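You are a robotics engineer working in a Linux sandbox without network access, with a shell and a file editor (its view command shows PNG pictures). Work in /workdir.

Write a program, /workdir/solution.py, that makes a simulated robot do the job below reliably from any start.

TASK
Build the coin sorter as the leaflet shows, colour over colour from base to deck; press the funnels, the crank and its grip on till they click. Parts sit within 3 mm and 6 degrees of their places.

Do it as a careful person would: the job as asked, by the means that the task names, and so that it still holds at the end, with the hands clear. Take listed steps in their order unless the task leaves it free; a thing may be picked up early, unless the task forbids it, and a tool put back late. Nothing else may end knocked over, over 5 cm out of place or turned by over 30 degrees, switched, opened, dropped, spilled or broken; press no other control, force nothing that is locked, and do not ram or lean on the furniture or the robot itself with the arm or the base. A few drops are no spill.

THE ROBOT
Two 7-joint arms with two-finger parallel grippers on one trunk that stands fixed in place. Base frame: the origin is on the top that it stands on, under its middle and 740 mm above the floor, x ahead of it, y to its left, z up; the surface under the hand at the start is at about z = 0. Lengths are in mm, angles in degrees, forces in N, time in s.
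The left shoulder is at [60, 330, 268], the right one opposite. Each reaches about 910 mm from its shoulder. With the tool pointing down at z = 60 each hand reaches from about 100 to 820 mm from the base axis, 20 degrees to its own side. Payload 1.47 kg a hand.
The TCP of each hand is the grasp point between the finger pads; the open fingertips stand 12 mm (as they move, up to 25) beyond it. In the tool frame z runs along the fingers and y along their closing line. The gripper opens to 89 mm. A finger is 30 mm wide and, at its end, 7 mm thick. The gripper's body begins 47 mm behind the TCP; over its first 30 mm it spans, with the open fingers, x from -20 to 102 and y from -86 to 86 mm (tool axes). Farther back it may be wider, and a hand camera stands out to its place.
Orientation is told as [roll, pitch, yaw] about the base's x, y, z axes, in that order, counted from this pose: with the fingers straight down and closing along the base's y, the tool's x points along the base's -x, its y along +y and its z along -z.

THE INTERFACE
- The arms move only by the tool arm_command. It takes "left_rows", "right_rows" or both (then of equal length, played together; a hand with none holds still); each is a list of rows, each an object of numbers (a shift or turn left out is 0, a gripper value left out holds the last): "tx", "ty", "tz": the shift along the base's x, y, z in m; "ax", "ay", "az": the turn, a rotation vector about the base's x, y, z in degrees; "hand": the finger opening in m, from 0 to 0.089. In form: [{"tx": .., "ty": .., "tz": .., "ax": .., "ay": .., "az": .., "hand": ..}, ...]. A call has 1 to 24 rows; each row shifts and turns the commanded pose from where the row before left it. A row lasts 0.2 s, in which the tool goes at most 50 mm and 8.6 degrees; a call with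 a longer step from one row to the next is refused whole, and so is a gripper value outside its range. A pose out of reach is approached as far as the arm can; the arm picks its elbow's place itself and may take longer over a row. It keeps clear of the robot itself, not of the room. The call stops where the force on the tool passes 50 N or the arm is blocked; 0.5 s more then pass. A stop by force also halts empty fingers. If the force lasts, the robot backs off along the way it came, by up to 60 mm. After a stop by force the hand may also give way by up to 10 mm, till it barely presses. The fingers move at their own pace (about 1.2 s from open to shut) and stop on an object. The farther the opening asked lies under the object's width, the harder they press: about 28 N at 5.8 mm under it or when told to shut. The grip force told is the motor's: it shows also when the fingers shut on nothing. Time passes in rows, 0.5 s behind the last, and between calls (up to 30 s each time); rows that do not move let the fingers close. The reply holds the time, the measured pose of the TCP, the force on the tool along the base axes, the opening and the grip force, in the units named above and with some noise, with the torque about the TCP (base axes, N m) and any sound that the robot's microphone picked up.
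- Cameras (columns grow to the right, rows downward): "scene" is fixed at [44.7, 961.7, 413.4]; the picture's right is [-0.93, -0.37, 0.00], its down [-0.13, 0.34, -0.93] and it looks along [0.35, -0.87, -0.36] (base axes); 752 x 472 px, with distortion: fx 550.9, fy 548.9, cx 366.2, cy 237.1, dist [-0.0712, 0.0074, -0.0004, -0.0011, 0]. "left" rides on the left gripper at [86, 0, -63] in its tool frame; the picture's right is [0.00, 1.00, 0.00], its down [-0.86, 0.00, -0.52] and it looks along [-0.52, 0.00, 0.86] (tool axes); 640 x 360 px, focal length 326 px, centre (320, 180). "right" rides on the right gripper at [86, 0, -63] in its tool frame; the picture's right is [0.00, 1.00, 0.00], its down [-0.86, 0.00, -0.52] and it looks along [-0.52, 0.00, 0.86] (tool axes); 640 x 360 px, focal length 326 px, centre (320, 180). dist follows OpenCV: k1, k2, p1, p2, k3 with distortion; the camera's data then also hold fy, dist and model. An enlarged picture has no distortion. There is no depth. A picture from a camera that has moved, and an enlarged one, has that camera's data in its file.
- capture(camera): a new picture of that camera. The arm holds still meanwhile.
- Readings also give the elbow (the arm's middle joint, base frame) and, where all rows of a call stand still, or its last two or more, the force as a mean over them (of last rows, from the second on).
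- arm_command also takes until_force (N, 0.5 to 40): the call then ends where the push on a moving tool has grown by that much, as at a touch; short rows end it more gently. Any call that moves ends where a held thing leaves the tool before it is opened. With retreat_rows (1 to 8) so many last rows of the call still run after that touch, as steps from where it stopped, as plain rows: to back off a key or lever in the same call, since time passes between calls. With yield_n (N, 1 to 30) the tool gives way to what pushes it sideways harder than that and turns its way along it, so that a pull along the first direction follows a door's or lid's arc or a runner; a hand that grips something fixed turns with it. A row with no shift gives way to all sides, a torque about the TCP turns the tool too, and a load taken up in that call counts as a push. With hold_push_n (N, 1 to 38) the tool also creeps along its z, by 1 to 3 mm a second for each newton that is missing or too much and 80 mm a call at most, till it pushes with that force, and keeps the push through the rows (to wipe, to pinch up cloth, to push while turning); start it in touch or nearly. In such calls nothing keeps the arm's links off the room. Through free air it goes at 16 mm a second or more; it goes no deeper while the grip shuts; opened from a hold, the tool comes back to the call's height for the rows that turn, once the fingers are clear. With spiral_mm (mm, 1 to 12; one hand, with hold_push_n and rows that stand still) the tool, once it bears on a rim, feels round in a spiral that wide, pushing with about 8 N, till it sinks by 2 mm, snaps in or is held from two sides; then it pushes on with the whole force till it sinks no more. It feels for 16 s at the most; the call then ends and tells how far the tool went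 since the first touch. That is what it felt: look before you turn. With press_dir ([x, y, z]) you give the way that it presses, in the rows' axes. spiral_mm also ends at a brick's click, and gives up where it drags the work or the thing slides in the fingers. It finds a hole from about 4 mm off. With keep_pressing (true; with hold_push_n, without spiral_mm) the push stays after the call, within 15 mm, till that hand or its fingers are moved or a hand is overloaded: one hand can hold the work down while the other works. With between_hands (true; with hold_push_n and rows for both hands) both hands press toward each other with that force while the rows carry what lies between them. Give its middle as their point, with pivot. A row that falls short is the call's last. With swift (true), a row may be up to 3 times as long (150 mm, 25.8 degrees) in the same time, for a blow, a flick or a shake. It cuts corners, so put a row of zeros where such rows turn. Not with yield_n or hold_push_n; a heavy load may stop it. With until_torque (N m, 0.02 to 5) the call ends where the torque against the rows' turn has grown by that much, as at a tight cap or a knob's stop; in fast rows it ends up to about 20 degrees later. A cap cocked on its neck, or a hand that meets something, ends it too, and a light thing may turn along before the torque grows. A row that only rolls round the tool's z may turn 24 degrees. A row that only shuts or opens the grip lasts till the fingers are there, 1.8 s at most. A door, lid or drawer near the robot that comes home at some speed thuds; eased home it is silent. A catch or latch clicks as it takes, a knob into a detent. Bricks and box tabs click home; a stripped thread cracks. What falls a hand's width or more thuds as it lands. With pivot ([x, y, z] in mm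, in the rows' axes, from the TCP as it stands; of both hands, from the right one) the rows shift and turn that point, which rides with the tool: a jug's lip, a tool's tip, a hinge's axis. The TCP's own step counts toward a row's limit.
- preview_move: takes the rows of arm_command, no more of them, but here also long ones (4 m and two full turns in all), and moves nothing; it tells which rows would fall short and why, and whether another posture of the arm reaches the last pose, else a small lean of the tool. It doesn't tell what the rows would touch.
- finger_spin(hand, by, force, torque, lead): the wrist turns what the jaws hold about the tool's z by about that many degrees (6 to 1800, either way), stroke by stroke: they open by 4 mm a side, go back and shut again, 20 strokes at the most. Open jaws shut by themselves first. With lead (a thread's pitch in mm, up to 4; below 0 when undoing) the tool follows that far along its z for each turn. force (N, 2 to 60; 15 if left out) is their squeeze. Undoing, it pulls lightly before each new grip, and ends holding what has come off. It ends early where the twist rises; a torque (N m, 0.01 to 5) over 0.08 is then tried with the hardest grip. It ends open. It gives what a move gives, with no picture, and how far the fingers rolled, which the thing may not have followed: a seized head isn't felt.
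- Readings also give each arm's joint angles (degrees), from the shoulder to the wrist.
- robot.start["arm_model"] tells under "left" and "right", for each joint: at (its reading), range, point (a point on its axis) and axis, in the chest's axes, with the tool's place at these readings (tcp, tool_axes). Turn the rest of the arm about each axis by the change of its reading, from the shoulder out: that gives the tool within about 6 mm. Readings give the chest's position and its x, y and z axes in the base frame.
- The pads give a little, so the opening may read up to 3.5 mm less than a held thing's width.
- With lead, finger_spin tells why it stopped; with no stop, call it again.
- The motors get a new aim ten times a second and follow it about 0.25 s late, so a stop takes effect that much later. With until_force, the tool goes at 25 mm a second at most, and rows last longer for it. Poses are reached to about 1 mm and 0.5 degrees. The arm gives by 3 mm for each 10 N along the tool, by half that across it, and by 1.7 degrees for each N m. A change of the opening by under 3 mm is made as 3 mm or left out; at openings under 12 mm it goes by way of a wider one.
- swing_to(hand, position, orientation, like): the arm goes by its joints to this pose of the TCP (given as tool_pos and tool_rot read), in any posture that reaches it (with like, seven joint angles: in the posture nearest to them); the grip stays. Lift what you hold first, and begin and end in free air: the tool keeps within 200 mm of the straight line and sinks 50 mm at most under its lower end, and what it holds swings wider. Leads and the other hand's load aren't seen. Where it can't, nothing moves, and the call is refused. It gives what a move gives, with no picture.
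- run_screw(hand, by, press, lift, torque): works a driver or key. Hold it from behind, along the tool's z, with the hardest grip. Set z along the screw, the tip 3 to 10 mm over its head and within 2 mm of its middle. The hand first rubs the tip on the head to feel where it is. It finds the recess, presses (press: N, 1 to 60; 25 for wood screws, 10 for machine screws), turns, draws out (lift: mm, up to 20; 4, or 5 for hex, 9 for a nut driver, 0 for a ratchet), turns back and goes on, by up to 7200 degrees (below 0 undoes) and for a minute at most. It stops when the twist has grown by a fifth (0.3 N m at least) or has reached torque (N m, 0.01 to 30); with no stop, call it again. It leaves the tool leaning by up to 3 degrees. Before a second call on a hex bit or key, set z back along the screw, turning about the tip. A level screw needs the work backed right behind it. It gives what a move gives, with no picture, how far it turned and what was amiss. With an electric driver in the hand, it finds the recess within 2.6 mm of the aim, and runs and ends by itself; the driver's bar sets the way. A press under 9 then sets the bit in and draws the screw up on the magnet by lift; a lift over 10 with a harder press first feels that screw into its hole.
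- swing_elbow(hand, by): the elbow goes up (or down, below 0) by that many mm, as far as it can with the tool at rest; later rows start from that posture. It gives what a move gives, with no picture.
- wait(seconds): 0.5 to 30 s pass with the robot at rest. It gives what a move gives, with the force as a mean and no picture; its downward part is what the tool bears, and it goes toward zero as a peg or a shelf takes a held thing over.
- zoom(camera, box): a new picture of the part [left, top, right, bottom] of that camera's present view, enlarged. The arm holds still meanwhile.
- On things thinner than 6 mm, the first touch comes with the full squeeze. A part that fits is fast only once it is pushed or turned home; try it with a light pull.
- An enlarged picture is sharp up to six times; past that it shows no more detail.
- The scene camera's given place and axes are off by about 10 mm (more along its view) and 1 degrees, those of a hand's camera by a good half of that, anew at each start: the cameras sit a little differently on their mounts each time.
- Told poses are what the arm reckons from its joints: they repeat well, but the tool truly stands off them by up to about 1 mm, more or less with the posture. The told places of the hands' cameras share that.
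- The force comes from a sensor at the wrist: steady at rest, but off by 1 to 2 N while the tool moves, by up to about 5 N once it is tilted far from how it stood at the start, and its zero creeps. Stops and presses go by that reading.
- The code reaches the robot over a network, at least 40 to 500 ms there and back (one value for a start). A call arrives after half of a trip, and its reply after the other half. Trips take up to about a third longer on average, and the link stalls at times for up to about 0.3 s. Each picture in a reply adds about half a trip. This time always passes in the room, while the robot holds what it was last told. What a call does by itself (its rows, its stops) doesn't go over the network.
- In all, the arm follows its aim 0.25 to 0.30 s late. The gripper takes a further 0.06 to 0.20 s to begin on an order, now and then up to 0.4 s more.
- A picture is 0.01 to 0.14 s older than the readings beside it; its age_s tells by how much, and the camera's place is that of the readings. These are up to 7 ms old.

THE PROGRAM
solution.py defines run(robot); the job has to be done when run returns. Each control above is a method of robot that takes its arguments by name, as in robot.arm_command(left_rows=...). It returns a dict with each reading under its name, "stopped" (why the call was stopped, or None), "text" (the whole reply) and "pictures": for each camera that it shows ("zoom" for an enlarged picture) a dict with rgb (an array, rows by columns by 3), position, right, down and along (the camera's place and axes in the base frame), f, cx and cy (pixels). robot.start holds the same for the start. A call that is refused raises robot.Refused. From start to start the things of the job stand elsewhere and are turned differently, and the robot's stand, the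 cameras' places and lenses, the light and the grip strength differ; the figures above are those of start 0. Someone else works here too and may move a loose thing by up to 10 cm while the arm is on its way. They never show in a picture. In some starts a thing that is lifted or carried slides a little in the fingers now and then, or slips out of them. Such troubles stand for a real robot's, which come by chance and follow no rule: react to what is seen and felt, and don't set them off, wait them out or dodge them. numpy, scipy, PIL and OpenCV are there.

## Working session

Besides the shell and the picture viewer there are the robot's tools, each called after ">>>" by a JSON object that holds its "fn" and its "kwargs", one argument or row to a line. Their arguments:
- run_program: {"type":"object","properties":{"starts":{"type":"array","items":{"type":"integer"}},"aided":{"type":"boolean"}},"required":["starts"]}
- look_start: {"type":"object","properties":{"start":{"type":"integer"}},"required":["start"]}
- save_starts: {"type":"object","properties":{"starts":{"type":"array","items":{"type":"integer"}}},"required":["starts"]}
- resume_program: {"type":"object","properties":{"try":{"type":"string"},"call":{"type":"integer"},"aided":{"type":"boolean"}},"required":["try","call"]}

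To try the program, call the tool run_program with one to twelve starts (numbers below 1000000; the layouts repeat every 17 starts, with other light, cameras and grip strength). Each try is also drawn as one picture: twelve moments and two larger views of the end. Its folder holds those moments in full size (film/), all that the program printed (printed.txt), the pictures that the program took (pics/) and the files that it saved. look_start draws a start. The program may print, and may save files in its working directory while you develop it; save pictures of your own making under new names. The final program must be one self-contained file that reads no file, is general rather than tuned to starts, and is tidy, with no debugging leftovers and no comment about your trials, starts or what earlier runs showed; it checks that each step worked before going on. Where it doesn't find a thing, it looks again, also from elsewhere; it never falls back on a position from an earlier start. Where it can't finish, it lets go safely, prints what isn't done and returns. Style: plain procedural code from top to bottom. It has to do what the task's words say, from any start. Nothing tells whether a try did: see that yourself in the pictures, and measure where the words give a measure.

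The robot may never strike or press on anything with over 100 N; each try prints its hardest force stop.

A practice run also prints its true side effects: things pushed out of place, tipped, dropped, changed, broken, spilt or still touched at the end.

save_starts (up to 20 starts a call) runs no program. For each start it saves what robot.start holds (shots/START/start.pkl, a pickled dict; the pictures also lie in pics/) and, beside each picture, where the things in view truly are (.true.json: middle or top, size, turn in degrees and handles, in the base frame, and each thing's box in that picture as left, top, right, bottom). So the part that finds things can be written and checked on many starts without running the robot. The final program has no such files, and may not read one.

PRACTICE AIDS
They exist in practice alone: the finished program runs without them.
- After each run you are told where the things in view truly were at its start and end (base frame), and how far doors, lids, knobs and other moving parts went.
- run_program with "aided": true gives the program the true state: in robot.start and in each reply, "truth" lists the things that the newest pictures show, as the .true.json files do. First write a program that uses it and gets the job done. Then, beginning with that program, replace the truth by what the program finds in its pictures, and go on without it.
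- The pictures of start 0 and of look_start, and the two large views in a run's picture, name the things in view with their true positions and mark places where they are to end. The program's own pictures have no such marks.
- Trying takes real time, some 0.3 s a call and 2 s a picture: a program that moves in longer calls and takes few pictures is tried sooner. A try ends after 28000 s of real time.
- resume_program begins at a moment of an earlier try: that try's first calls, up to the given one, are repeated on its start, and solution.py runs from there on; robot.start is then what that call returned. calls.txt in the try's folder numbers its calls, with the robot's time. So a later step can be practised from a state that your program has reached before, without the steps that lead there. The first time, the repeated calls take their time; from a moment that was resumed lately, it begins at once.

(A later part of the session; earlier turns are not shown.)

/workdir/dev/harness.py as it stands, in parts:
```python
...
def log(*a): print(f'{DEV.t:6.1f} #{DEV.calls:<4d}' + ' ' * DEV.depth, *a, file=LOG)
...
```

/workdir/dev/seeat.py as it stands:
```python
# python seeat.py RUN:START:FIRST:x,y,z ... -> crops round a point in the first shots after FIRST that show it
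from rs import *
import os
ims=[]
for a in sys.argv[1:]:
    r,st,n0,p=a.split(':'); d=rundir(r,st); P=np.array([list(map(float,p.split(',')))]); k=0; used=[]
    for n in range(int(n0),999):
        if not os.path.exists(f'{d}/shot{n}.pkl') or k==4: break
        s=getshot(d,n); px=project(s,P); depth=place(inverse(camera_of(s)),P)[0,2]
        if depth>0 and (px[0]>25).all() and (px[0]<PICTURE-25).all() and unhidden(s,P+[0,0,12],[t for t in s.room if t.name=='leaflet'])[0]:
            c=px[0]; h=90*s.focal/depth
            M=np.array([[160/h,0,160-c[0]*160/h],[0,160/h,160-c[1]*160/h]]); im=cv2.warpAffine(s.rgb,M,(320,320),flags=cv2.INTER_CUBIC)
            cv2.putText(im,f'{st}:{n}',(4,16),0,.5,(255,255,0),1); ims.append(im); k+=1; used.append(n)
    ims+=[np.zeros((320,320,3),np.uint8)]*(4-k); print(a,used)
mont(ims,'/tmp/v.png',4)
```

>>> {"fn": "run_program", "kwargs": {
  "starts": [340,341,342,343,345,346,347,349,350,353,354,355]
}}

```text
start 340: the program ran to its end; ended at 1518 s after 857 calls; force stops 0; side effects: none; picture: runs/027_start340/film.png
truly, at the start (base frame, mm): sorter base middle [345.0, 90.0, 11.0], turned -90.0 degrees; dime sorting tube middle [360.0, -58.0, 40.0], turned 50.0 degrees; cent sorting tube middle [464.0, -150.0, 32.0], turned 115.0 degrees; nickel sorting tube middle [335.0, -284.0, 40.0], turned -90.0 degrees; quarter sorting tube middle [364.0, -124.0, 40.0], turned 73.0 degrees; sorter pillar middle [407.0, -86.0, 64.0], turned -90.0 degrees; sorter pillar middle [407.0, -152.0, 64.0], turned -90.0 degrees; sorter pillar middle [407.0, -218.0, 64.0], turned -90.0 degrees; sorter pillar middle [407.0, -284.0, 64.0], turned -90.0 degrees; sorting deck middle [430.0, 435.0, 37.0], turned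 -90.0 degrees; hopper ring middle [268.0, 293.0, 26.0], turned -90.0 degrees; star wheel middle [222.0, 480.0, 36.0], turned -18.0 degrees; dime funnel middle [257.0, -138.0, 21.0], turned -147.0 degrees; cent funnel middle [273.0, -282.0, 21.0], turned -18.0 degrees; nickel funnel middle [251.0, -64.0, 21.0], turned -166.0 degrees; quarter funnel middle [166.0, -239.0, 13.0], turned -166.0 degrees
truly, at the end (base frame, mm): sorter base middle [345.0, 90.0, 11.0], turned -90.0 degrees; dime sorting tube middle [315.0, 120.0, 41.0], turned 69.0 degrees; cent sorting tube middle [315.0, 60.0, 41.0], turned 114.0 degrees; nickel sorting tube middle [375.0, 61.0, 41.0], turned -42.0 degrees; quarter sorting tube middle [375.0, 120.0, 41.0], turned 102.0 degrees; sorter pillar middle [272.0, 163.0, 64.0], turned -51.0 degrees; sorter pillar middle [418.0, 163.0, 64.0], turned -70.0 degrees; sorter pillar middle [272.0, 17.0, 64.0], turned -29.0 degrees; sorter pillar middle [418.0, 17.0, 64.0], turned -41.0 degrees; sorting deck middle [346.0, 90.0, 124.0], turned -90.0 degrees; hopper ring middle [346.0, 90.0, 131.0], turned -20.0 degrees; star wheel middle [346.0, 90.0, 141.0], turned -179.0 degrees; dime funnel middle [315.0, 120.0, 78.0], turned -95.0 degrees; cent funnel middle [315.0, 60.0, 78.0], turned -52.0 degrees; nickel funnel middle [375.0, 61.0, 78.0], turned -135.0 degrees; quarter funnel middle [375.0, 120.0, 78.0], turned 82.0 degrees
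The coin sorter is built.

start 341: the program ran to its end; ended at 1093 s after 754 calls; force stops 0; side effects: none; picture: runs/027_start341/film.png
truly, at the start (base frame, mm): sorter base middle [286.0, 30.0, 11.0], turned -169.0 degrees; dime sorting tube middle [355.0, -145.0, 40.0], turned -9.0 degrees; cent sorting tube middle [462.0, -158.0, 32.0], turned -5.0 degrees; nickel sorting tube middle [335.0, -334.0, 40.0], turned -90.0 degrees; quarter sorting tube middle [324.0, -228.0, 40.0], turned -24.0 degrees; sorter pillar middle [407.0, -136.0, 64.0], turned -90.0 degrees; sorter pillar middle [407.0, -202.0, 64.0], turned -90.0 degrees; sorter pillar middle [407.0, -268.0, 64.0], turned -90.0 degrees; sorter pillar middle [407.0, -334.0, 64.0], turned -90.0 degrees; sorting deck middle [430.0, 385.0, 37.0], turned -90.0 degrees; hopper ring middle [268.0, 243.0, 26.0], turned -90.0 degrees; star wheel middle [201.0, 380.0, 36.0], turned -5.0 degrees; dime funnel middle [263.0, -202.0, 21.0], turned -90.0 degrees; cent funnel middle [172.0, -228.0, 13.0], turned -63.0 degrees; nickel funnel middle [212.0, -132.0, 18.0], turned -115.0 degrees; quarter funnel middle [247.0, -300.0, 21.0], turned -170.0 degrees
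truly, at the end (base frame, mm): sorter base middle [286.0, 30.0, 11.0], turned -169.0 degrees; dime sorting tube middle [309.0, 66.0, 41.0], turned 34.0 degrees; cent sorting tube middle [250.0, 54.0, 41.0], turned 36.0 degrees; nickel sorting tube middle [262.0, -5.0, 41.0], turned -19.0 degrees; quarter sorting tube middle [321.0, 7.0, 41.0], turned -7.0 degrees; sorter pillar middle [372.0, -27.0, 64.0], turned -64.0 degrees; sorter pillar middle [343.0, 116.0, 64.0], turned -48.0 degrees; sorter pillar middle [200.0, 87.0, 64.0], turned -28.0 degrees; sorter pillar middle [229.0, -55.0, 64.0], turned -44.0 degrees; sorting deck middle [286.0, 31.0, 124.0], turned -169.0 degrees; hopper ring middle [287.0, 31.0, 131.0], turned -35.0 degrees; star wheel middle [286.0, 31.0, 141.0], turned -77.0 degrees; dime funnel middle [309.0, 66.0, 78.0], turned -36.0 degrees; cent funnel middle [250.0, 54.0, 78.0], turned 55.0 degrees; nickel funnel middle [262.0, -5.0, 78.0], turned 151.0 degrees; quarter funnel middle [321.0, 7.0, 78.0], turned 23.0 degrees
The coin sorter is built.

start 342: the program ran to its end; ended at 336 s after 211 calls; force stops 0; side effects: none; picture: runs/027_start342/film.png
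truly, at the start (base frame, mm): sorter base middle [343.0, 145.0, 11.0], turned -82.0 degrees; dime sorting tube middle [360.0, -184.0, 40.0], turned 79.0 degrees; cent sorting tube middle [464.0, -60.0, 32.0], turned 69.0 degrees; nickel sorting tube middle [335.0, -234.0, 40.0], turned -90.0 degrees; quarter sorting tube middle [355.0, -60.0, 40.0], turned -23.0 degrees; sorter pillar middle [407.0, -36.0, 64.0], turned -90.0 degrees; sorter pillar middle [407.0, -102.0, 64.0], turned -90.0 degrees; sorter pillar middle [407.0, -168.0, 64.0], turned -90.0 degrees; sorter pillar middle [407.0, -234.0, 64.0], turned -90.0 degrees; sorting deck middle [430.0, 485.0, 37.0], turned -90.0 degrees; hopper ring middle [251.0, 362.0, 26.0], turned -8.0 degrees; star wheel middle [260.0, 510.0, 36.0], turned -90.0 degrees; dime funnel middle [464.0, -232.0, 13.0], turned 17.0 degrees; cent funnel middle [270.0, -171.0, 21.0], turned -148.0 degrees; nickel funnel middle [287.0, -8.0, 21.0], turned 60.0 degrees; quarter funnel middle [141.0, -192.0, 13.0], turned 37.0 degrees
truly, at the end (base frame, mm): sorter base middle [343.0, 145.0, 11.0], turned -82.0 degrees; dime sorting tube middle [360.0, -184.0, 40.0], turned 79.0 degrees; cent sorting tube middle [464.0, -60.0, 32.0], turned 69.0 degrees; nickel sorting tube middle [335.0, -234.0, 40.0], turned -90.0 degrees; quarter sorting tube middle [355.0, -60.0, 40.0], turned -23.0 degrees; sorter pillar middle [407.0, -36.0, 64.0], turned -90.0 degrees; sorter pillar middle [407.0, -102.0, 64.0], turned -90.0 degrees; sorter pillar middle [407.0, -168.0, 64.0], turned -90.0 degrees; sorter pillar middle [407.0, -234.0, 64.0], turned -90.0 degrees; sorting deck middle [430.0, 485.0, 37.0], turned -90.0 degrees; hopper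 ring middle [251.0, 362.0, 26.0], turned -8.0 degrees; star wheel middle [260.0, 510.0, 36.0], turned -90.0 degrees; dime funnel middle [464.0, -232.0, 13.0], turned 17.0 degrees; cent funnel middle [270.0, -171.0, 21.0], turned -148.0 degrees; nickel funnel middle [287.0, -8.0, 21.0], turned 60.0 degrees; quarter funnel middle [141.0, -192.0, 13.0], turned 37.0 degrees
Stopped: no camera can be brought to look there.
Not done: the green tube is not in place; the red tube is not in place; the blue tube is not in place; the orange tube is not in place; the green funnel is not in place; the red funnel is not in place; the blue funnel is not in place; the orange funnel is not in place; the pillar is not in place; the pillar is not in place; the pillar is not in place; the pillar is not in place; the deck is not in place; the hopper ring is not in place; the star wheel is not in place; the crank is not in place; the grip is not in place.

start 343: the program ran to its end; ended at 1290 s after 822 calls; force stops 0; side effects: none; picture: runs/027_start343/film.png
truly, at the start (base frame, mm): sorter base middle [222.0, 86.0, 11.0], turned -11.0 degrees; dime sorting tube middle [301.0, -253.0, 40.0], turned 25.0 degrees; cent sorting tube middle [297.0, -74.0, 40.0], turned -179.0 degrees; nickel sorting tube middle [413.0, -263.0, 32.0], turned -170.0 degrees; quarter sorting tube middle [285.0, -152.0, 40.0], turned -90.0 degrees; sorter pillar middle [357.0, -86.0, 64.0], turned -90.0 degrees; sorter pillar middle [357.0, -152.0, 64.0], turned -90.0 degrees; sorter pillar middle [357.0, -218.0, 64.0], turned -90.0 degrees; sorter pillar middle [357.0, -284.0, 64.0], turned -90.0 degrees; sorting deck middle [380.0, 435.0, 37.0], turned -90.0 degrees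; hopper ring middle [218.0, 293.0, 26.0], turned -90.0 degrees; star wheel middle [210.0, 460.0, 36.0], turned -90.0 degrees; dime funnel middle [213.0, -152.0, 21.0], turned -90.0 degrees; cent funnel middle [236.0, -276.0, 21.0], turned -78.0 degrees; nickel funnel middle [184.0, -86.0, 21.0], turned 18.0 degrees; quarter funnel middle [15.0, -196.0, 13.0], turned 107.0 degrees
truly, at the end (base frame, mm): sorter base middle [222.0, 87.0, 11.0], turned -11.0 degrees; dime sorting tube middle [187.0, 63.0, 41.0], turned 90.0 degrees; cent sorting tube middle [246.0, 52.0, 41.0], turned -161.0 degrees; nickel sorting tube middle [257.0, 110.0, 41.0], turned -105.0 degrees; quarter sorting tube middle [198.0, 122.0, 41.0], turned -40.0 degrees; sorter pillar middle [307.0, 145.0, 64.0], turned -55.0 degrees; sorter pillar middle [280.0, 1.0, 64.0], turned -67.0 degrees; sorter pillar middle [137.0, 28.0, 64.0], turned -21.0 degrees; sorter pillar middle [164.0, 171.0, 64.0], turned -157.0 degrees; sorting deck middle [222.0, 86.0, 124.0], turned -11.0 degrees; hopper ring middle [223.0, 85.0, 131.0], turned -25.0 degrees; star wheel middle [222.0, 86.0, 141.0], turned 169.0 degrees; dime funnel middle [187.0, 63.0, 78.0], turned 27.0 degrees; cent funnel middle [246.0, 52.0, 78.0], turned 56.0 degrees; nickel funnel middle [257.0, 110.0, 78.0], turned 56.0 degrees; quarter funnel middle [198.0, 122.0, 78.0], turned 27.0 degrees
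Setback: the right arm has no clear way.
The coin sorter is built.

start 345: the program ran to its end; ended at 573 s after 319 calls; force stops 0; side effects: none; picture: runs/027_start345/film.png
truly, at the start (base frame, mm): sorter base middle [381.0, 35.0, 11.0], turned 106.0 degrees; dime sorting tube middle [495.0, -104.0, 13.0], turned 93.0 degrees; cent sorting tube middle [460.0, -214.0, 32.0], turned 146.0 degrees; nickel sorting tube middle [350.0, -265.0, 40.0], turned 110.0 degrees; quarter sorting tube middle [337.0, -204.0, 40.0], turned -91.0 degrees; sorter pillar middle [410.0, -139.0, 64.0], turned -91.0 degrees; sorter pillar middle [409.0, -205.0, 64.0], turned -91.0 degrees; sorter pillar middle [407.0, -271.0, 64.0], turned -91.0 degrees; sorter pillar middle [406.0, -337.0, 64.0], turned -91.0 degrees; sorting deck middle [424.0, 384.0, 37.0], turned -91.0 degrees; hopper ring middle [261.0, 243.0, 26.0], turned -91.0 degrees; star wheel middle [218.0, 438.0, 36.0], turned -30.0 degrees; dime funnel middle [345.0, -133.0, 21.0], turned 72.0 degrees; cent funnel middle [234.0, -350.0, 21.0], turned -147.0 degrees; nickel funnel middle [236.0, -138.0, 21.0], turned 92.0 degrees; quarter funnel middle [251.0, -228.0, 21.0], turned -56.0 degrees
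truly, at the end (base frame, mm): sorter base middle [381.0, 35.0, 11.0], turned 106.0 degrees; dime sorting tube middle [495.0, -104.0, 13.0], turned 93.0 degrees; cent sorting tube middle [402.0, 72.0, 41.0], turned 154.0 degrees; nickel sorting tube middle [344.0, 56.0, 41.0], turned 153.0 degrees; quarter sorting tube middle [361.0, -2.0, 41.0], turned -104.0 degrees; sorter pillar middle [410.0, -139.0, 64.0], turned -91.0 degrees; sorter pillar middle [409.0, -205.0, 64.0], turned -91.0 degrees; sorter pillar middle [407.0, -271.0, 64.0], turned -91.0 degrees; sorter pillar middle [406.0, -337.0, 64.0], turned -91.0 degrees; sorting deck middle [424.0, 384.0, 37.0], turned -91.0 degrees; hopper ring middle [261.0, 243.0, 26.0], turned -91.0 degrees; star wheel middle [218.0, 438.0, 36.0], turned -30.0 degrees; dime funnel middle [345.0, -133.0, 21.0], turned 72.0 degrees; cent funnel middle [234.0, -350.0, 21.0], turned -147.0 degrees; nickel funnel middle [236.0, -138.0, 21.0], turned 92.0 degrees; quarter funnel middle [251.0, -228.0, 21.0], turned -56.0 degrees
Setback: the green tube cannot be reached.
Setback: the green tube cannot be reached.
Setback: the green tube cannot be reached.
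Setback: the green tube cannot be reached.
Setback: the green tube cannot be reached.
Setback: the green tube cannot be reached.
Setback: the green tube cannot be reached.
Setback: the green tube cannot be reached.
Stopped: the green tube could not be put in.
Not done: the green tube is not in place; the green funnel is not in place; the red funnel is not in place; the blue funnel is not in place; the orange funnel is not in place; the pillar is not in place; the pillar is not in place; the pillar is not in place; the pillar is not in place; the deck is not in place; the hopper ring is not in place; the star wheel is not in place; the crank is not in place; the grip is not in place.

start 346: the program ran to its end; ended at 1354 s after 924 calls; force stops 0; side effects: none; picture: runs/027_start346/film.png
truly, at the start (base frame, mm): sorter base middle [344.0, 133.0, 11.0], turned -95.0 degrees; dime sorting tube middle [338.0, -221.0, 40.0], turned -143.0 degrees; cent sorting tube middle [357.0, -153.0, 40.0], turned -1.0 degrees; nickel sorting tube middle [491.0, -60.0, 14.0], turned -88.0 degrees; quarter sorting tube middle [207.0, -79.0, 32.0], turned 157.0 degrees; sorter pillar middle [407.0, -36.0, 64.0], turned -90.0 degrees; sorter pillar middle [407.0, -102.0, 64.0], turned -90.0 degrees; sorter pillar middle [407.0, -168.0, 64.0], turned -90.0 degrees; sorter pillar middle [407.0, -234.0, 64.0], turned -90.0 degrees; sorting deck middle [431.0, 498.0, 37.0], turned -91.0 degrees; hopper ring middle [266.0, 376.0, 26.0], turned -2.0 degrees; dime funnel middle [258.0, -14.0, 21.0], turned 95.0 degrees; cent funnel middle [160.0, -192.0, 13.0], turned -62.0 degrees; nickel funnel middle [461.0, -235.0, 17.0], turned 14.0 degrees; quarter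 funnel middle [263.0, -168.0, 21.0], turned -90.0 degrees; sorter crank middle [441.0, 360.0, 19.0], turned -61.0 degrees
truly, at the end (base frame, mm): sorter base middle [344.0, 133.0, 11.0], turned -95.0 degrees; dime sorting tube middle [317.0, 166.0, 41.0], turned -87.0 degrees; cent sorting tube middle [311.0, 106.0, 41.0], turned 43.0 degrees; nickel sorting tube middle [371.0, 100.0, 41.0], turned -5.0 degrees; quarter sorting tube middle [377.0, 160.0, 41.0], turned -136.0 degrees; sorter pillar middle [278.0, 213.0, 64.0], turned -62.0 degrees; sorter pillar middle [265.0, 67.0, 64.0], turned -63.0 degrees; sorter pillar middle [410.0, 54.0, 64.0], turned -65.0 degrees; sorter pillar middle [424.0, 199.0, 64.0], turned 113.0 degrees; sorting deck middle [345.0, 134.0, 124.0], turned -95.0 degrees; hopper ring middle [345.0, 133.0, 131.0], turned 64.0 degrees; star wheel middle [345.0, 134.0, 141.0], turned -5.0 degrees; dime funnel middle [317.0, 166.0, 78.0], turned 114.0 degrees; cent funnel middle [311.0, 106.0, 78.0], turned -78.0 degrees; nickel funnel middle [371.0, 100.0, 78.0], turned 10.0 degrees; quarter funnel middle [377.0, 160.0, 78.0], turned -42.0 degrees
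Setback: the grip has slipped out.
Setback: the right arm was stopped on its way.
The coin sorter is built.

start 347: the program ran to its end; ended at 1825 s after 1051 calls; force stops 0; side effects: none; picture: runs/027_start347/film.png
truly, at the start (base frame, mm): sorter base middle [423.0, 30.0, 11.0], turned 4.0 degrees; dime sorting tube middle [483.0, -303.0, 13.0], turned 86.0 degrees; cent sorting tube middle [503.0, -203.0, 13.0], turned 87.0 degrees; nickel sorting tube middle [335.0, -334.0, 40.0], turned -90.0 degrees; quarter sorting tube middle [334.0, -170.0, 40.0], turned -67.0 degrees; sorter pillar middle [407.0, -136.0, 64.0], turned -90.0 degrees; sorter pillar middle [407.0, -202.0, 64.0], turned -90.0 degrees; sorter pillar middle [407.0, -268.0, 64.0], turned -90.0 degrees; sorter pillar middle [407.0, -334.0, 64.0], turned -90.0 degrees; sorting deck middle [430.0, 385.0, 37.0], turned -90.0 degrees; hopper ring middle [268.0, 243.0, 26.0], turned -90.0 degrees; star wheel middle [260.0, 410.0, 36.0], turned -90.0 degrees; dime funnel middle [319.0, -263.0, 21.0], turned -4.0 degrees; cent funnel middle [282.0, -337.0, 21.0], turned 4.0 degrees; nickel funnel middle [275.0, -110.0, 21.0], turned -3.0 degrees; quarter funnel middle [177.0, -327.0, 13.0], turned -112.0 degrees
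truly, at the end (base frame, mm): sorter base middle [423.0, 30.0, 11.0], turned 4.0 degrees; cent sorting tube middle [455.0, 2.0, 41.0], turned 160.0 degrees; quarter sorting tube middle [391.0, 58.0, 41.0], turned -30.0 degrees; sorter pillar middle [345.0, 98.0, 64.0], turned -52.0 degrees; sorter pillar middle [501.0, -38.0, 64.0], turned -54.0 degrees; sorter pillar middle [491.0, 108.0, 64.0], turned -55.0 degrees; sorter pillar middle [356.0, -48.0, 64.0], turned -58.0 degrees; sorting deck middle [424.0, 30.0, 124.0], turned 4.0 degrees; hopper ring middle [424.0, 30.0, 131.0], turned -60.0 degrees; star wheel middle [424.0, 29.0, 141.0], turned 94.0 degrees; dime funnel middle [395.0, -2.0, 78.0], turned 35.0 degrees; cent funnel middle [455.0, 2.0, 78.0], turned 126.0 degrees; nickel funnel middle [451.0, 62.0, 78.0], turned -14.0 degrees; quarter funnel middle [391.0, 58.0, 78.0], turned 9.0 degrees; sorter crank middle [446.0, 31.0, 168.0], turned 4.0 degrees; crank grip middle [468.0, 32.0, 184.0], turned 80.0 degrees
Setback: the green tube cannot be reached.
Setback: the red tube cannot be reached.
The coin sorter is built.

start 349: the program ran to its end; ended at 1270 s after 905 calls; force stops 0; side effects: none; picture: runs/027_start349/film.png
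truly, at the start (base frame, mm): sorter base middle [282.0, 140.0, 11.0], turned -9.0 degrees; dime sorting tube middle [485.0, -198.0, 12.0], turned -89.0 degrees; cent sorting tube middle [462.0, -73.0, 32.0], turned 119.0 degrees; nickel sorting tube middle [302.0, -222.0, 40.0], turned 177.0 degrees; quarter sorting tube middle [347.0, -120.0, 40.0], turned 72.0 degrees; sorter pillar middle [407.0, -36.0, 64.0], turned -90.0 degrees; sorter pillar middle [407.0, -102.0, 64.0], turned -90.0 degrees; sorter pillar middle [407.0, -168.0, 64.0], turned -90.0 degrees; sorter pillar middle [407.0, -234.0, 64.0], turned -90.0 degrees; sorting deck middle [430.0, 485.0, 37.0], turned -90.0 degrees; hopper ring middle [268.0, 343.0, 26.0], turned -90.0 degrees; star wheel middle [236.0, 538.0, 36.0], turned -156.0 degrees; dime funnel middle [330.0, -34.0, 21.0], turned 37.0 degrees; cent funnel middle [142.0, -187.0, 13.0], turned -30.0 degrees; nickel funnel middle [205.0, -89.0, 13.0], turned 42.0 degrees; quarter funnel middle [263.0, -168.0, 21.0], turned -90.0 degrees
truly, at the end (base frame, mm): sorter base middle [282.0, 140.0, 11.0], turned -9.0 degrees; dime sorting tube middle [248.0, 115.0, 41.0], turned 42.0 degrees; cent sorting tube middle [307.0, 106.0, 41.0], turned 141.0 degrees; nickel sorting tube middle [317.0, 165.0, 41.0], turned -121.0 degrees; quarter sorting tube middle [257.0, 175.0, 41.0], turned 108.0 degrees; sorter pillar middle [199.0, 80.0, 64.0], turned -66.0 degrees; sorter pillar middle [342.0, 56.0, 64.0], turned -53.0 degrees; sorter pillar middle [222.0, 224.0, 64.0], turned -85.0 degrees; sorter pillar middle [366.0, 200.0, 64.0], turned -22.0 degrees; sorting deck middle [282.0, 140.0, 124.0], turned -10.0 degrees; hopper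 ring middle [283.0, 140.0, 131.0], turned -49.0 degrees; star wheel middle [282.0, 140.0, 141.0], turned 82.0 degrees; dime funnel middle [248.0, 115.0, 78.0], turned 58.0 degrees; cent funnel middle [307.0, 106.0, 78.0], turned 38.0 degrees; nickel funnel middle [317.0, 165.0, 78.0], turned 173.0 degrees; quarter funnel middle [257.0, 175.0, 78.0], turned -71.0 degrees
Setback: the green tube cannot be reached.
The coin sorter is built.

start 350: the program ran to its end; ended at 2802 s after 2321 calls; force stops 0; side effects: none; picture: runs/027_start350/film.png
truly, at the start (base frame, mm): sorter base middle [285.0, 136.0, 11.0], turned 83.0 degrees; dime sorting tube middle [335.0, -168.0, 40.0], turned -90.0 degrees; cent sorting tube middle [459.0, -127.0, 32.0], turned -149.0 degrees; nickel sorting tube middle [493.0, -210.0, 14.0], turned 86.0 degrees; quarter sorting tube middle [315.0, -114.0, 40.0], turned -96.0 degrees; sorter pillar middle [407.0, -36.0, 64.0], turned -90.0 degrees; sorter pillar middle [407.0, -102.0, 64.0], turned -90.0 degrees; sorter pillar middle [407.0, -168.0, 64.0], turned -90.0 degrees; sorter pillar middle [407.0, -234.0, 64.0], turned -90.0 degrees; sorting deck middle [430.0, 485.0, 37.0], turned -90.0 degrees; hopper ring middle [261.0, 370.0, 26.0], turned 88.0 degrees; star wheel middle [260.0, 510.0, 36.0], turned -90.0 degrees; dime funnel middle [263.0, -102.0, 21.0], turned -90.0 degrees; cent funnel middle [82.0, -185.0, 13.0], turned -178.0 degrees; nickel funnel middle [240.0, -31.0, 21.0], turned -157.0 degrees; quarter funnel middle [240.0, -221.0, 21.0], turned 79.0 degrees
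truly, at the end (base frame, mm): sorter base middle [287.0, 135.0, 11.0], turned 83.0 degrees; dime sorting tube middle [313.0, 101.0, 41.0], turned -57.0 degrees; cent sorting tube middle [320.0, 161.0, 41.0], turned -97.0 degrees; nickel sorting tube middle [260.0, 168.0, 41.0], turned -61.0 degrees; sorter pillar middle [206.0, 71.0, 64.0], turned -97.0 degrees; sorter pillar middle [368.0, 198.0, 64.0], turned -44.0 degrees; sorter pillar middle [223.0, 216.0, 64.0], turned -63.0 degrees; sorting deck middle [287.0, 134.0, 124.0], turned 83.0 degrees; hopper ring middle [287.0, 135.0, 131.0], turned 143.0 degrees; star wheel middle [288.0, 133.0, 141.0], turned 172.0 degrees; cent funnel middle [320.0, 161.0, 78.0], turned 80.0 degrees; nickel funnel middle [260.0, 168.0, 78.0], turned -142.0 degrees; sorter crank middle [446.0, 346.0, 19.0], turned -107.0 degrees; crank grip middle [496.0, 144.0, 11.0], turned -69.0 degrees; hopper parts board middle [360.0, 425.0, 10.0], turned -90.0 degrees; tube parts board middle [334.0, -135.0, 10.0], turned -90.0 degrees
Setback: the blue tube cannot be reached.
Setback: the green funnel does not lie as it did.
Setback: the crank does not go in.
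Setback: the crank does not go in.
Setback: the crank does not go in.
Setback: the crank does not go in.
Setback: the crank does not go in.
Setback: the crank does not go in.
Setback: the crank does not go in.
Setback: the crank does not lie as it did.
Stopped: the crank could not be put in.
Not done: the crank is not in place; the grip is not in place.

start 353: the program ran to its end; ended at 2455 s after 1452 calls; force stops 0; side effects: none; picture: runs/027_start353/film.png
truly, at the start (base frame, mm): sorter base middle [290.0, 94.0, 11.0], turned -99.0 degrees; dime sorting tube middle [438.0, -233.0, 13.0], turned -92.0 degrees; cent sorting tube middle [222.0, -137.0, 40.0], turned 156.0 degrees; nickel sorting tube middle [310.0, -280.0, 40.0], turned -70.0 degrees; quarter sorting tube middle [414.0, -104.0, 32.0], turned 164.0 degrees; sorter pillar middle [357.0, -86.0, 64.0], turned -90.0 degrees; sorter pillar middle [357.0, -152.0, 64.0], turned -90.0 degrees; sorter pillar middle [357.0, -218.0, 64.0], turned -90.0 degrees; sorter pillar middle [357.0, -284.0, 64.0], turned -90.0 degrees; sorting deck middle [380.0, 435.0, 37.0], turned -90.0 degrees; hopper ring middle [218.0, 293.0, 26.0], turned -90.0 degrees; star wheel middle [190.0, 464.0, 36.0], turned 66.0 degrees; dime funnel middle [276.0, -196.0, 21.0], turned 111.0 degrees; cent funnel middle [62.0, -235.0, 13.0], turned 80.0 degrees; nickel funnel middle [160.0, -86.0, 17.0], turned 110.0 degrees; quarter funnel middle [229.0, -280.0, 21.0], turned -19.0 degrees
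truly, at the end (base frame, mm): sorter base middle [290.0, 94.0, 11.0], turned -99.0 degrees; cent sorting tube middle [256.0, 69.0, 41.0], turned -163.0 degrees; nickel sorting tube middle [315.0, 59.0, 41.0], turned -57.0 degrees; quarter sorting tube middle [325.0, 118.0, 41.0], turned -179.0 degrees; sorter pillar middle [374.0, 154.0, 64.0], turned -65.0 degrees; sorter pillar middle [351.0, 10.0, 64.0], turned -66.0 degrees; sorter pillar middle [207.0, 33.0, 64.0], turned -51.0 degrees; sorter pillar middle [230.0, 177.0, 64.0], turned -25.0 degrees; sorting deck middle [291.0, 94.0, 124.0], turned -99.0 degrees; hopper ring middle [291.0, 94.0, 131.0], turned -24.0 degrees; star wheel middle [291.0, 94.0, 141.0], turned 80.0 degrees; dime funnel middle [265.0, 128.0, 78.0], turned 169.0 degrees; cent funnel middle [256.0, 69.0, 78.0], turned -19.0 degrees; nickel funnel middle [315.0, 59.0, 78.0], turned 118.0 degrees; quarter funnel middle [325.0, 118.0, 78.0], turned -56.0 degrees; sorter crank middle [288.0, 72.0, 168.0], turned -99.0 degrees
Setback: the fingers met something on their way to the blue tube.
Setback: the pillar is not to be found.
Setback: the hopper ring does not lie as it did.
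The coin sorter is built.

start 354: the program ran to its end; ended at 1745 s after 986 calls; force stops 0; side effects: none; picture: runs/027_start354/film.png
truly, at the start (base frame, mm): sorter base middle [429.0, 128.0, 11.0], turned -79.0 degrees; dime sorting tube middle [335.0, -168.0, 40.0], turned -90.0 degrees; cent sorting tube middle [368.0, -53.0, 40.0], turned -172.0 degrees; nickel sorting tube middle [349.0, -229.0, 40.0], turned -98.0 degrees; quarter sorting tube middle [497.0, -269.0, 16.0], turned 88.0 degrees; sorter pillar middle [407.0, -36.0, 64.0], turned -90.0 degrees; sorter pillar middle [407.0, -102.0, 64.0], turned -90.0 degrees; sorter pillar middle [407.0, -168.0, 64.0], turned -90.0 degrees; sorter pillar middle [407.0, -234.0, 64.0], turned -90.0 degrees; sorting deck middle [430.0, 485.0, 37.0], turned -90.0 degrees; hopper ring middle [268.0, 343.0, 26.0], turned -90.0 degrees; star wheel middle [227.0, 501.0, 36.0], turned -150.0 degrees; dime funnel middle [206.0, -112.0, 13.0], turned -106.0 degrees; cent funnel middle [268.0, -217.0, 21.0], turned -154.0 degrees; nickel funnel middle [270.0, -17.0, 21.0], turned 5.0 degrees; quarter funnel middle [154.0, -188.0, 13.0], turned -44.0 degrees
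truly, at the end (base frame, mm): sorter base middle [429.0, 128.0, 11.0], turned -79.0 degrees; dime sorting tube middle [394.0, 152.0, 41.0], turned -44.0 degrees; cent sorting tube middle [405.0, 93.0, 41.0], turned -156.0 degrees; quarter sorting tube middle [453.0, 163.0, 41.0], turned -101.0 degrees; sorter pillar middle [344.0, 187.0, 64.0], turned -50.0 degrees; sorter pillar middle [371.0, 43.0, 64.0], turned -54.0 degrees; sorter pillar middle [514.0, 70.0, 64.0], turned -61.0 degrees; sorter pillar middle [488.0, 213.0, 64.0], turned -159.0 degrees; sorting deck middle [430.0, 128.0, 124.0], turned -79.0 degrees; hopper ring middle [430.0, 128.0, 131.0], turned 19.0 degrees; star wheel middle [430.0, 128.0, 141.0], turned 101.0 degrees; dime funnel middle [394.0, 152.0, 78.0], turned -60.0 degrees; cent funnel middle [405.0, 93.0, 78.0], turned -50.0 degrees; nickel funnel middle [464.0, 104.0, 78.0], turned -2.0 degrees; quarter funnel middle [453.0, 163.0, 78.0], turned 41.0 degrees; sorter crank middle [434.0, 106.0, 168.0], turned -79.0 degrees
Setback: the orange tube cannot be reached.
Setback: the red funnel does not lie as it did.
Setback: the left arm was stopped on its way.
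The coin sorter is built.

start 355: the program ran to its end; ended at 1400 s after 866 calls; force stops 0; side effects: none; picture: runs/027_start355/film.png
truly, at the start (base frame, mm): sorter base middle [351.0, 134.0, 11.0], turned -180.0 degrees; dime sorting tube middle [365.0, -209.0, 40.0], turned -23.0 degrees; cent sorting tube middle [460.0, -5.0, 32.0], turned 79.0 degrees; nickel sorting tube middle [206.0, -104.0, 32.0], turned -178.0 degrees; quarter sorting tube middle [464.0, -158.0, 32.0], turned 20.0 degrees; sorter pillar middle [407.0, -36.0, 64.0], turned -90.0 degrees; sorter pillar middle [407.0, -102.0, 64.0], turned -90.0 degrees; sorter pillar middle [407.0, -168.0, 64.0], turned -90.0 degrees; sorter pillar middle [407.0, -234.0, 64.0], turned -90.0 degrees; sorting deck middle [430.0, 485.0, 37.0], turned -90.0 degrees; hopper ring middle [268.0, 343.0, 26.0], turned -90.0 degrees; star wheel middle [218.0, 536.0, 36.0], turned -179.0 degrees; dime funnel middle [333.0, -19.0, 21.0], turned -149.0 degrees; cent funnel middle [145.0, -134.0, 13.0], turned 66.0 degrees; nickel funnel middle [462.0, -78.0, 17.0], turned 131.0 degrees; quarter funnel middle [217.0, -251.0, 19.0], turned -156.0 degrees
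truly, at the end (base frame, mm): sorter base middle [351.0, 133.0, 11.0], turned -180.0 degrees; quarter sorting tube middle [381.0, 104.0, 41.0], turned 73.0 degrees; sorter pillar middle [279.0, 60.0, 64.0], turned -92.0 degrees; sorter pillar middle [424.0, 207.0, 64.0], turned -60.0 degrees; sorter pillar middle [278.0, 206.0, 64.0], turned -69.0 degrees; sorter pillar middle [425.0, 61.0, 64.0], turned -55.0 degrees; sorting deck middle [352.0, 133.0, 124.0], turned -180.0 degrees; hopper ring middle [352.0, 133.0, 131.0], turned -14.0 degrees; star wheel middle [352.0, 133.0, 141.0], turned 90.0 degrees; dime funnel middle [381.0, 163.0, 78.0], turned -132.0 degrees; cent funnel middle [321.0, 163.0, 78.0], turned 99.0 degrees; nickel funnel middle [322.0, 103.0, 78.0], turned 105.0 degrees; quarter funnel middle [381.0, 104.0, 78.0], turned 111.0 degrees; sorter crank middle [330.0, 132.0, 168.0], turned -179.0 degrees; crank grip middle [308.0, 132.0, 184.0], turned -160.0 degrees; hopper parts board middle [360.0, 425.0, 10.0], turned -90.0 degrees
The coin sorter is built.
```

```bash
cd /workdir/runs; tail -12 027_start342/log.txt | cut -c1-220; echo; grep -h -B3 -A2 "was stopped on its way\|no clear way" 027_start346/log.txt 027_start354/log.txt 027_start343/log.txt | cut -c1-300; grep -c REFUSED 027_*/log.txt | tr '\n' ' '; grep -h "leant" 027_*/log.txt | head -3
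```

```text
 146.3 #103  find pillar 1-8 (0.49,<[ 410.9 -164.1    4. ] z[  0   0 100] a-0.0>) [3s]
 146.3 #103  find crank 1-8 (0.48,<[435.1 326.1  10.1] z[  0   0 100] a128.2>) [50s]
 146.3 #103  find grip 1-8 (0.59,<[696.2 191.7   8.9] z[18 98  0] a169.8>) [19s]
 194.0 #115  inspect green funnel = True shot20 q0.75 <[ 462.4 -231.2    0.3] z[  1   0 100] a-0.8> [3s]
 223.0 #133  inspect red tube = True shot22 q0.75 <[463.2 -59.9   0.9] z[  0   0 100] a-0.7> 
 243.3 #148  inspect pillar = True shot24 q0.66 <[405.8 -34.5   8.6] z[  0   0 100] a-0.1> 
 259.6 #160  inspect pillar = True shot26 q0.63 <[ 406.2 -232.3    6.9] z[  0   0 100] a0.8> 
 285.9 #178  inspect pillar = True shot28 q0.60 <[ 405.7 -100.     8.5] z[  0   0 100] a0.3> 
 302.6 #190  inspect pillar = True shot30 q0.58 <[ 407.  -165.7   10.2] z[  0   0 100] a0.5> 
 324.3 #206  inspect crank = True shot32 q0.72 <[436.3 325.4   8.1] z[  0   0 100] a128.6> [2s]
 324.3 #206  inspect grip !! no camera can be brought to look there
 335.8 #211  end; cpu 151 wall 949

 927.8 #625   follow pillar shot84 = True q0.85 <[ 406.3 -233.9    9.3] z[  0   0 100] a-49.3> 
 931.2 #628   follow pillar shot85 = True q0.81 <[ 406.4 -234.1    8.9] z[  0   0 100] a-49.3> 
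 944.5 #637       | swing_to heard: thud / stopped (right hand): the held thing left the tool thud
 945.6 #638   carry right !! the right arm was stopped on its way
 945.6 #638  do_step pillar !! the right arm was stopped on its way
 945.6 #638  > withdraw right
 946.7 #639  > fell_into_place pillar
--
1494.5 #830   follow star wheel shot113 = True q0.74 <[227.1 501.    8.5] z[  0   0 100] a-149.7> 
1499.8 #833   follow star wheel shot114 = True q0.73 <[227.2 501.3   8.5] z[  0   0 100] a-150.0> 
1512.9 #840       | swing_to heard: thud / stopped (left hand): the held thing left the tool thud
1514.2 #841   carry left !! the left arm was stopped on its way
1514.2 #841  do_step star wheel !! the left arm was stopped on its way
1514.2 #841  > withdraw left
1515.6 #842  > fell_into_place star wheel
--
 665.0 #408   push_home <[254.5 114.1 102.5] z[ 14 -22 -97] a-55.5> = -0.15 <[254.4 114.4 102.8] z[ 14 -22 -97] a-55.5>snap 
 669.9 #411  > do_step orange funnel
 669.9 #411   plan_transfer orange funnel = plan right c130 tool <[   8.7 -193.6   35.8] z[ 47 -18 -87] a158.8> q[ -5.  30. 146. 151. -22.  86.  -3.]  [6s]
 669.9 #411  do_step orange funnel !! the right arm has no clear way
 669.9 #411  > withdraw right
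 678.3 #412  > do_step orange funnel
027_start340/log.txt:0 027_start341/log.txt:0 027_start342/log.txt:0 027_start343/log.txt:0 027_start345/log.txt:0 027_start346/log.txt:0 027_start347/log.txt:0 027_start349/log.txt:0 027_start350/log.txt:0 027_start353/log.txt:0 027_start354/log.txt:0 027_start355/log.txt:0 
```

```bash
cd /workdir/runs; head -22 027_start342/log.txt | cut -c1-150; grep -h "find leaflet" 027_*/log.txt | cut -c12-100; cd ../dev; OMP_NUM_THREADS=1 python seeat.py 27:342:1:696,192,10 2>&1 | tail -3
```

```text
  96.5 #69   calibrate left = None 0.77 <[342.6 145.5   0. ] z[  0   0 100] a-81.8> mount [ 5.2 -2.5 -2.1] [4s]
 146.3 #103  calibrate right = None 0.68 <[343.3 144.3   0. ] z[  0   0 100] a-84.4> mount [ 8.2 -5.6 -3. ] [3s]
 146.3 #103  find leaflet 1-8 (0.37,<[ -77.1 -170.1    6.3] z[47 -6 88] a87.0>) [4s]
 146.3 #103  find deck 1-8 (0.68,<[428.1 484.9  20. ] z[  0   0 100] a-90.1>) [3s]
 146.3 #103  find hopper ring 1-8 (0.53,<[250.2 362.2   8.9] z[  0   0 100] a-2.6>) [1s]
 146.3 #103  find star wheel 1-8 (0.70,<[257.8 510.1  12.1] z[  0   0 100] a0.3>) [2s]
 146.3 #103  find green funnel 1-8 (0.44,<[ 456.  -230.1   -5. ] z[  0   0 100] a-1.9>) [4s]
 146.3 #103  find red funnel 1-8 (0.34,<[ 274.3 -171.2   28.7] z[   0    0 -100] a-11.2>) [5s]
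 146.3 #103  find blue funnel 1-8 (0.53,<[291.3 -10.4  -1.2] z[  0   0 100] a-4.1>) [7s]
 146.3 #103  find orange funnel 1-8 (0.64,<[ 136.1 -189.5   -2.4] z[  0   0 100] a-3.0>) [8s]
 146.3 #103  find green tube 1-8 (0.35,<[ 371.5 -192.5   62.4] z[   0    0 -100] a-8.0>) [2s]
 146.3 #103  find red tube 1-8 (0.52,<[462.2 -59.7  -4.6] z[  0   0 100] a5.9>) [2s]
 146.3 #103  find blue tube 1-8 (0.34,<[ 328.6 -227.6   68.1] z[   0    0 -100] a-0.0>) [3s]
 146.3 #103  find orange tube 1-8 (0.59,<[354.1 -54.5  11.7] z[  0   0 100] a5.9>) [3s]
 146.3 #103  find pillar 1-8 (0.66,<[405.5 -33.7  11.1] z[  0   0 100] a-0.9>) [2s]
 146.3 #103  find pillar 1-8 (0.54,<[ 400.4 -223.9   10.8] z[  0  -4 100] a13.2>) [3s]
 146.3 #103  find pillar 1-8 (0.52,<[413.2 -98.    6.5] z[  0   0 100] a0.2>) [3s]
 146.3 #103  find pillar 1-8 (0.49,<[ 410.9 -164.1    4. ] z[  0   0 100] a-0.0>) [3s]
 146.3 #103  find crank 1-8 (0.48,<[435.1 326.1  10.1] z[  0   0 100] a128.2>) [50s]
 146.3 #103  find grip 1-8 (0.59,<[696.2 191.7   8.9] z[18 98  0] a169.8>) [19s]
 194.0 #115  inspect green funnel = True shot20 q0.75 <[ 462.4 -231.2    0.3] z[  1   0 100] a-0.8> [3s]
 223.0 #133  inspect red tube = True shot22 q0.75 <[463.2 -59.9   0.9] z[  0   0 100] a-0.7> 
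  find leaflet 1-8 (0.73,<[547.4  99.5   4.5] z[47  0 88] a89.8>) [2s]
  find leaflet 1-8 (0.79,<[556.7  82.8   3.3] z[47 -1 88] a88.8>) [2s]
  find leaflet 1-8 (0.37,<[ -77.1 -170.1    6.3] z[47 -6 88] a87.0>) [4s]
  find leaflet 1-8 (0.63,<[499.   83.3   3. ] z[47  0 88] a90.5>) [3s]
  find leaflet 1-8 (0.29,<[660.9 -11.   -0.2] z[-47   0  88] a-89.9>) [4s]
  find leaflet 1-8 (0.77,<[562.2 219.    5.9] z[47  3 88] a93.1>) [2s]
  find leaflet 1-8 (0.62,<[563.5  -2.    7.7] z[60 -1 80] a89.1>) [3s]
  find leaflet 1-8 (0.60,<[559.9 211.2  -1.5] z[47  0 88] a90.2>) [3s]
  find leaflet 1-8 (0.65,<[546.1 220.    4.3] z[47 -1 88] a88.5>) [3s]
  find leaflet 1-8 (0.61,<[522.5 104.6   3.6] z[47  0 88] a89.6>) [3s]
  find leaflet 1-8 (0.70,<[556.3 146.    4.9] z[47  1 88] a91.3>) [3s]
  find leaflet 1-8 (0.76,<[555.6 161.5   4.9] z[47  0 88] a90.7>) [2s]
27:342:1:696,192,10 [5]
```

View /tmp/v.png

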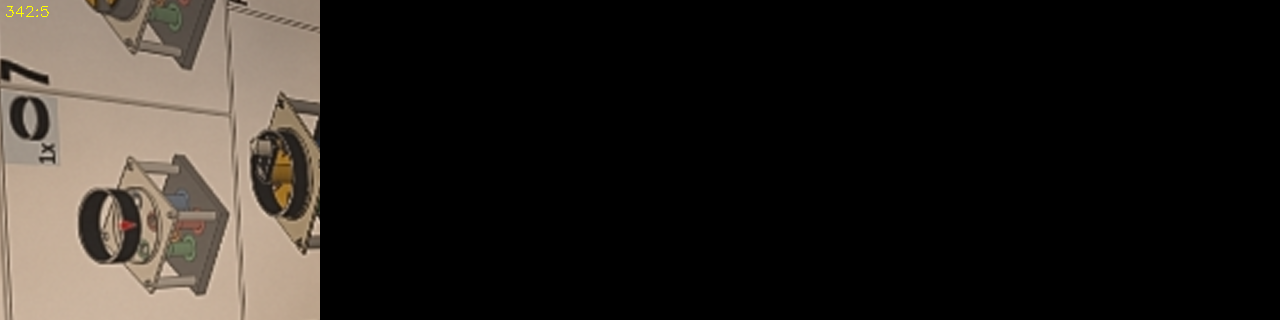

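```bash
cd /workdir/runs; for d in 017_* 018_* 019_* 027_*; do python3 - $d <<'P'
import sys,re
d=sys.argv[1]; t=open(d+'/log.txt').read()
c=re.findall(r'calibrate (\w+) = None ([\d.]+) <\[(.*?)\] z.*? a(.*?)> mount \[(.*?)\]',t); l=re.search(r'find leaflet \S+ \(([\d.]+),<\[(.*?)\] z\[(.*?)\] a(.*?)>',t)
if len(c)==2 and l:
    a,b=[list(map(float,x[2].split())) for x in c]
    print(int(d.split('start')[1])%17,d,c[0][1],c[1][1],'d %.1f %.1f %.1f'%(a[0]-b[0],a[1]-b[1],(float(c[0][3])-float(c[1][3])+180)%360-180),'| L',l[1],' '.join(l[2].split()),l[4])
P
done | sort -n
```

```text
0 017_start102 0.78 0.78 d 1.2 -0.1 -0.3 | L 0.69 547.9 100.5 4.7 89.7
0 018_start102 0.79 0.76 d 1.2 0.1 -0.1 | L 0.69 547.8 100.5 3.6 89.7
0 019_start204 0.76 0.78 d -0.5 0.5 0.1 | L 0.74 548.2 98.5 3.3 89.8
0 027_start340 0.75 0.70 d 0.4 0.2 0.1 | L 0.73 547.4 99.5 4.5 89.8
1 017_start103 0.82 0.77 d 0.8 0.5 0.9 | L 0.42 559. 86.3 -2.8 89.5
1 019_start205 0.77 0.66 d 0.2 0.1 0.5 | L 0.68 556.3 82.5 3.5 88.9
1 027_start341 0.69 0.76 d 0.0 -0.1 0.2 | L 0.79 556.7 82.8 3.3 88.8
2 027_start342 0.77 0.68 d -0.7 1.2 2.6 | L 0.37 -77.1 -170.1 6.3 87.0
3 018_start105 0.81 0.67 d 0.6 0.2 0.4 | L 0.55 499.9 82.7 5.8 90.5
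3 019_start207 0.78 0.69 d 0.3 -1.0 0.2 | L 0.72 499.5 83.8 5.8 90.7
3 027_start343 0.82 0.64 d 1.1 -0.3 -0.2 | L 0.63 499. 83.3 3. 90.5
4 017_start106 0.72 0.75 d 0.3 0.3 1.3 | L 0.49 573.5 147.1 -2. 88.0
4 019_start208 0.73 0.69 d 0.6 1.2 0.3 | L 0.72 570.1 149.4 2.4 89.2
5 017_start107 0.83 0.75 d 0.1 -0.8 0.9 | L 0.71 563.3 -1.7 6.8 90.1
5 018_start107 0.84 0.76 d 0.2 -0.6 0.5 | L 0.83 563.8 -1.4 6.7 90.5
5 019_start209 0.73 0.75 d 0.0 1.3 0.1 | L 0.81 564.4 -2.4 8.1 90.6
5 027_start345 0.64 0.75 d 0.7 1.3 0.2 | L 0.29 660.9 -11. -0.2 -89.9
6 017_start108 0.78 0.75 d 0.7 -0.2 0.0 | L 0.68 564.3 220. 4.1 93.2
6 019_start210 0.73 0.75 d -0.5 -0.1 1.1 | L 0.34 408.9 286.1 3.1 179.0
6 027_start346 0.70 0.75 d 0.2 0.0 -0.6 | L 0.77 562.2 219. 5.9 93.1
7 017_start109 0.80 0.73 d 1.0 -1.0 0.3 | L 0.81 564. -2.7 3.4 89.5
7 018_start109 0.81 0.79 d 0.9 -1.0 0.7 | L 0.77 564.4 -2.5 2.3 89.4
7 027_start347 0.75 0.73 d -0.3 -0.7 1.2 | L 0.62 563.5 -2. 7.7 89.1
8 017_start110 0.83 0.74 d 1.0 1.0 1.0 | L 0.54 556.9 148.5 2.1 87.9
8 018_start110 0.83 0.74 d 0.6 1.1 -0.1 | L 0.72 556.2 146.3 3.5 88.1
8 019_start212 0.76 0.81 d 0.7 0.3 -0.1 | L 0.61 556.7 148.8 3.2 88.3
9 017_start111 0.81 0.73 d -0.3 0.2 0.7 | L 0.62 557.9 211.9 5.1 90.4
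9 018_start111 0.80 0.74 d -0.2 0.6 0.7 | L 0.60 560. 211.3 1.3 90.2
9 019_start213 0.71 0.73 d -1.0 -0.2 0.1 | L 0.64 557.9 211.8 6.8 90.3
9 027_start349 0.83 0.72 d 0.0 0.5 0.6 | L 0.60 559.9 211.2 -1.5 90.2
10 017_start112 0.80 0.78 d -1.4 0.0 0.6 | L 0.49 553.2 218.1 -2.7 87.5
10 019_start214 0.73 0.80 d 0.1 0.7 0.2 | L 0.66 547.4 219.9 4.7 88.4
10 027_start350 0.83 0.82 d -0.2 1.2 -0.2 | L 0.65 546.1 220. 4.3 88.5
11 017_start113 0.81 0.79 d 0.5 0.4 0.2 | L 0.68 554.8 112.1 3.7 91.2
11 018_start113 0.79 0.77 d 0.6 0.5 0.4 | L 0.73 554.8 112.9 4.1 91.3
11 019_start215 0.83 0.78 d -0.3 -0.1 -0.6 | L 0.74 554.9 112.9 4.3 91.6
12 018_start114 0.80 0.73 d 1.4 0.6 -0.7 | L 0.64 563.6 130.6 4.8 91.0
13 018_start115 0.79 0.79 d 0.5 1.0 0.4 | L 0.62 522.7 103.9 3.9 89.4
13 019_start217 0.81 0.84 d 0.4 -0.9 -0.6 | L 0.65 522.8 104.3 4.4 89.4
13 027_start353 0.66 0.70 d 0.3 -0.2 0.1 | L 0.61 522.5 104.6 3.6 89.6
14 018_start116 0.68 0.76 d 1.1 -1.9 0.4 | L 0.61 557.5 147.2 1.2 91.1
14 019_start218 0.69 0.78 d -0.1 0.0 0.3 | L 0.74 557.3 145.9 3.2 91.2
14 027_start354 0.66 0.74 d -0.5 1.0 -0.8 | L 0.70 556.3 146. 4.9 91.3
15 018_start117 0.73 0.78 d -0.4 0.4 0.0 | L 0.69 555.4 164. 2.6 91.0
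15 027_start355 0.80 0.82 d -0.5 0.3 -0.1 | L 0.76 555.6 161.5 4.9 90.7
16 018_start118 0.77 0.72 d 0.3 -0.2 0.0 | L 0.77 558.5 119.6 3.6 89.1
```

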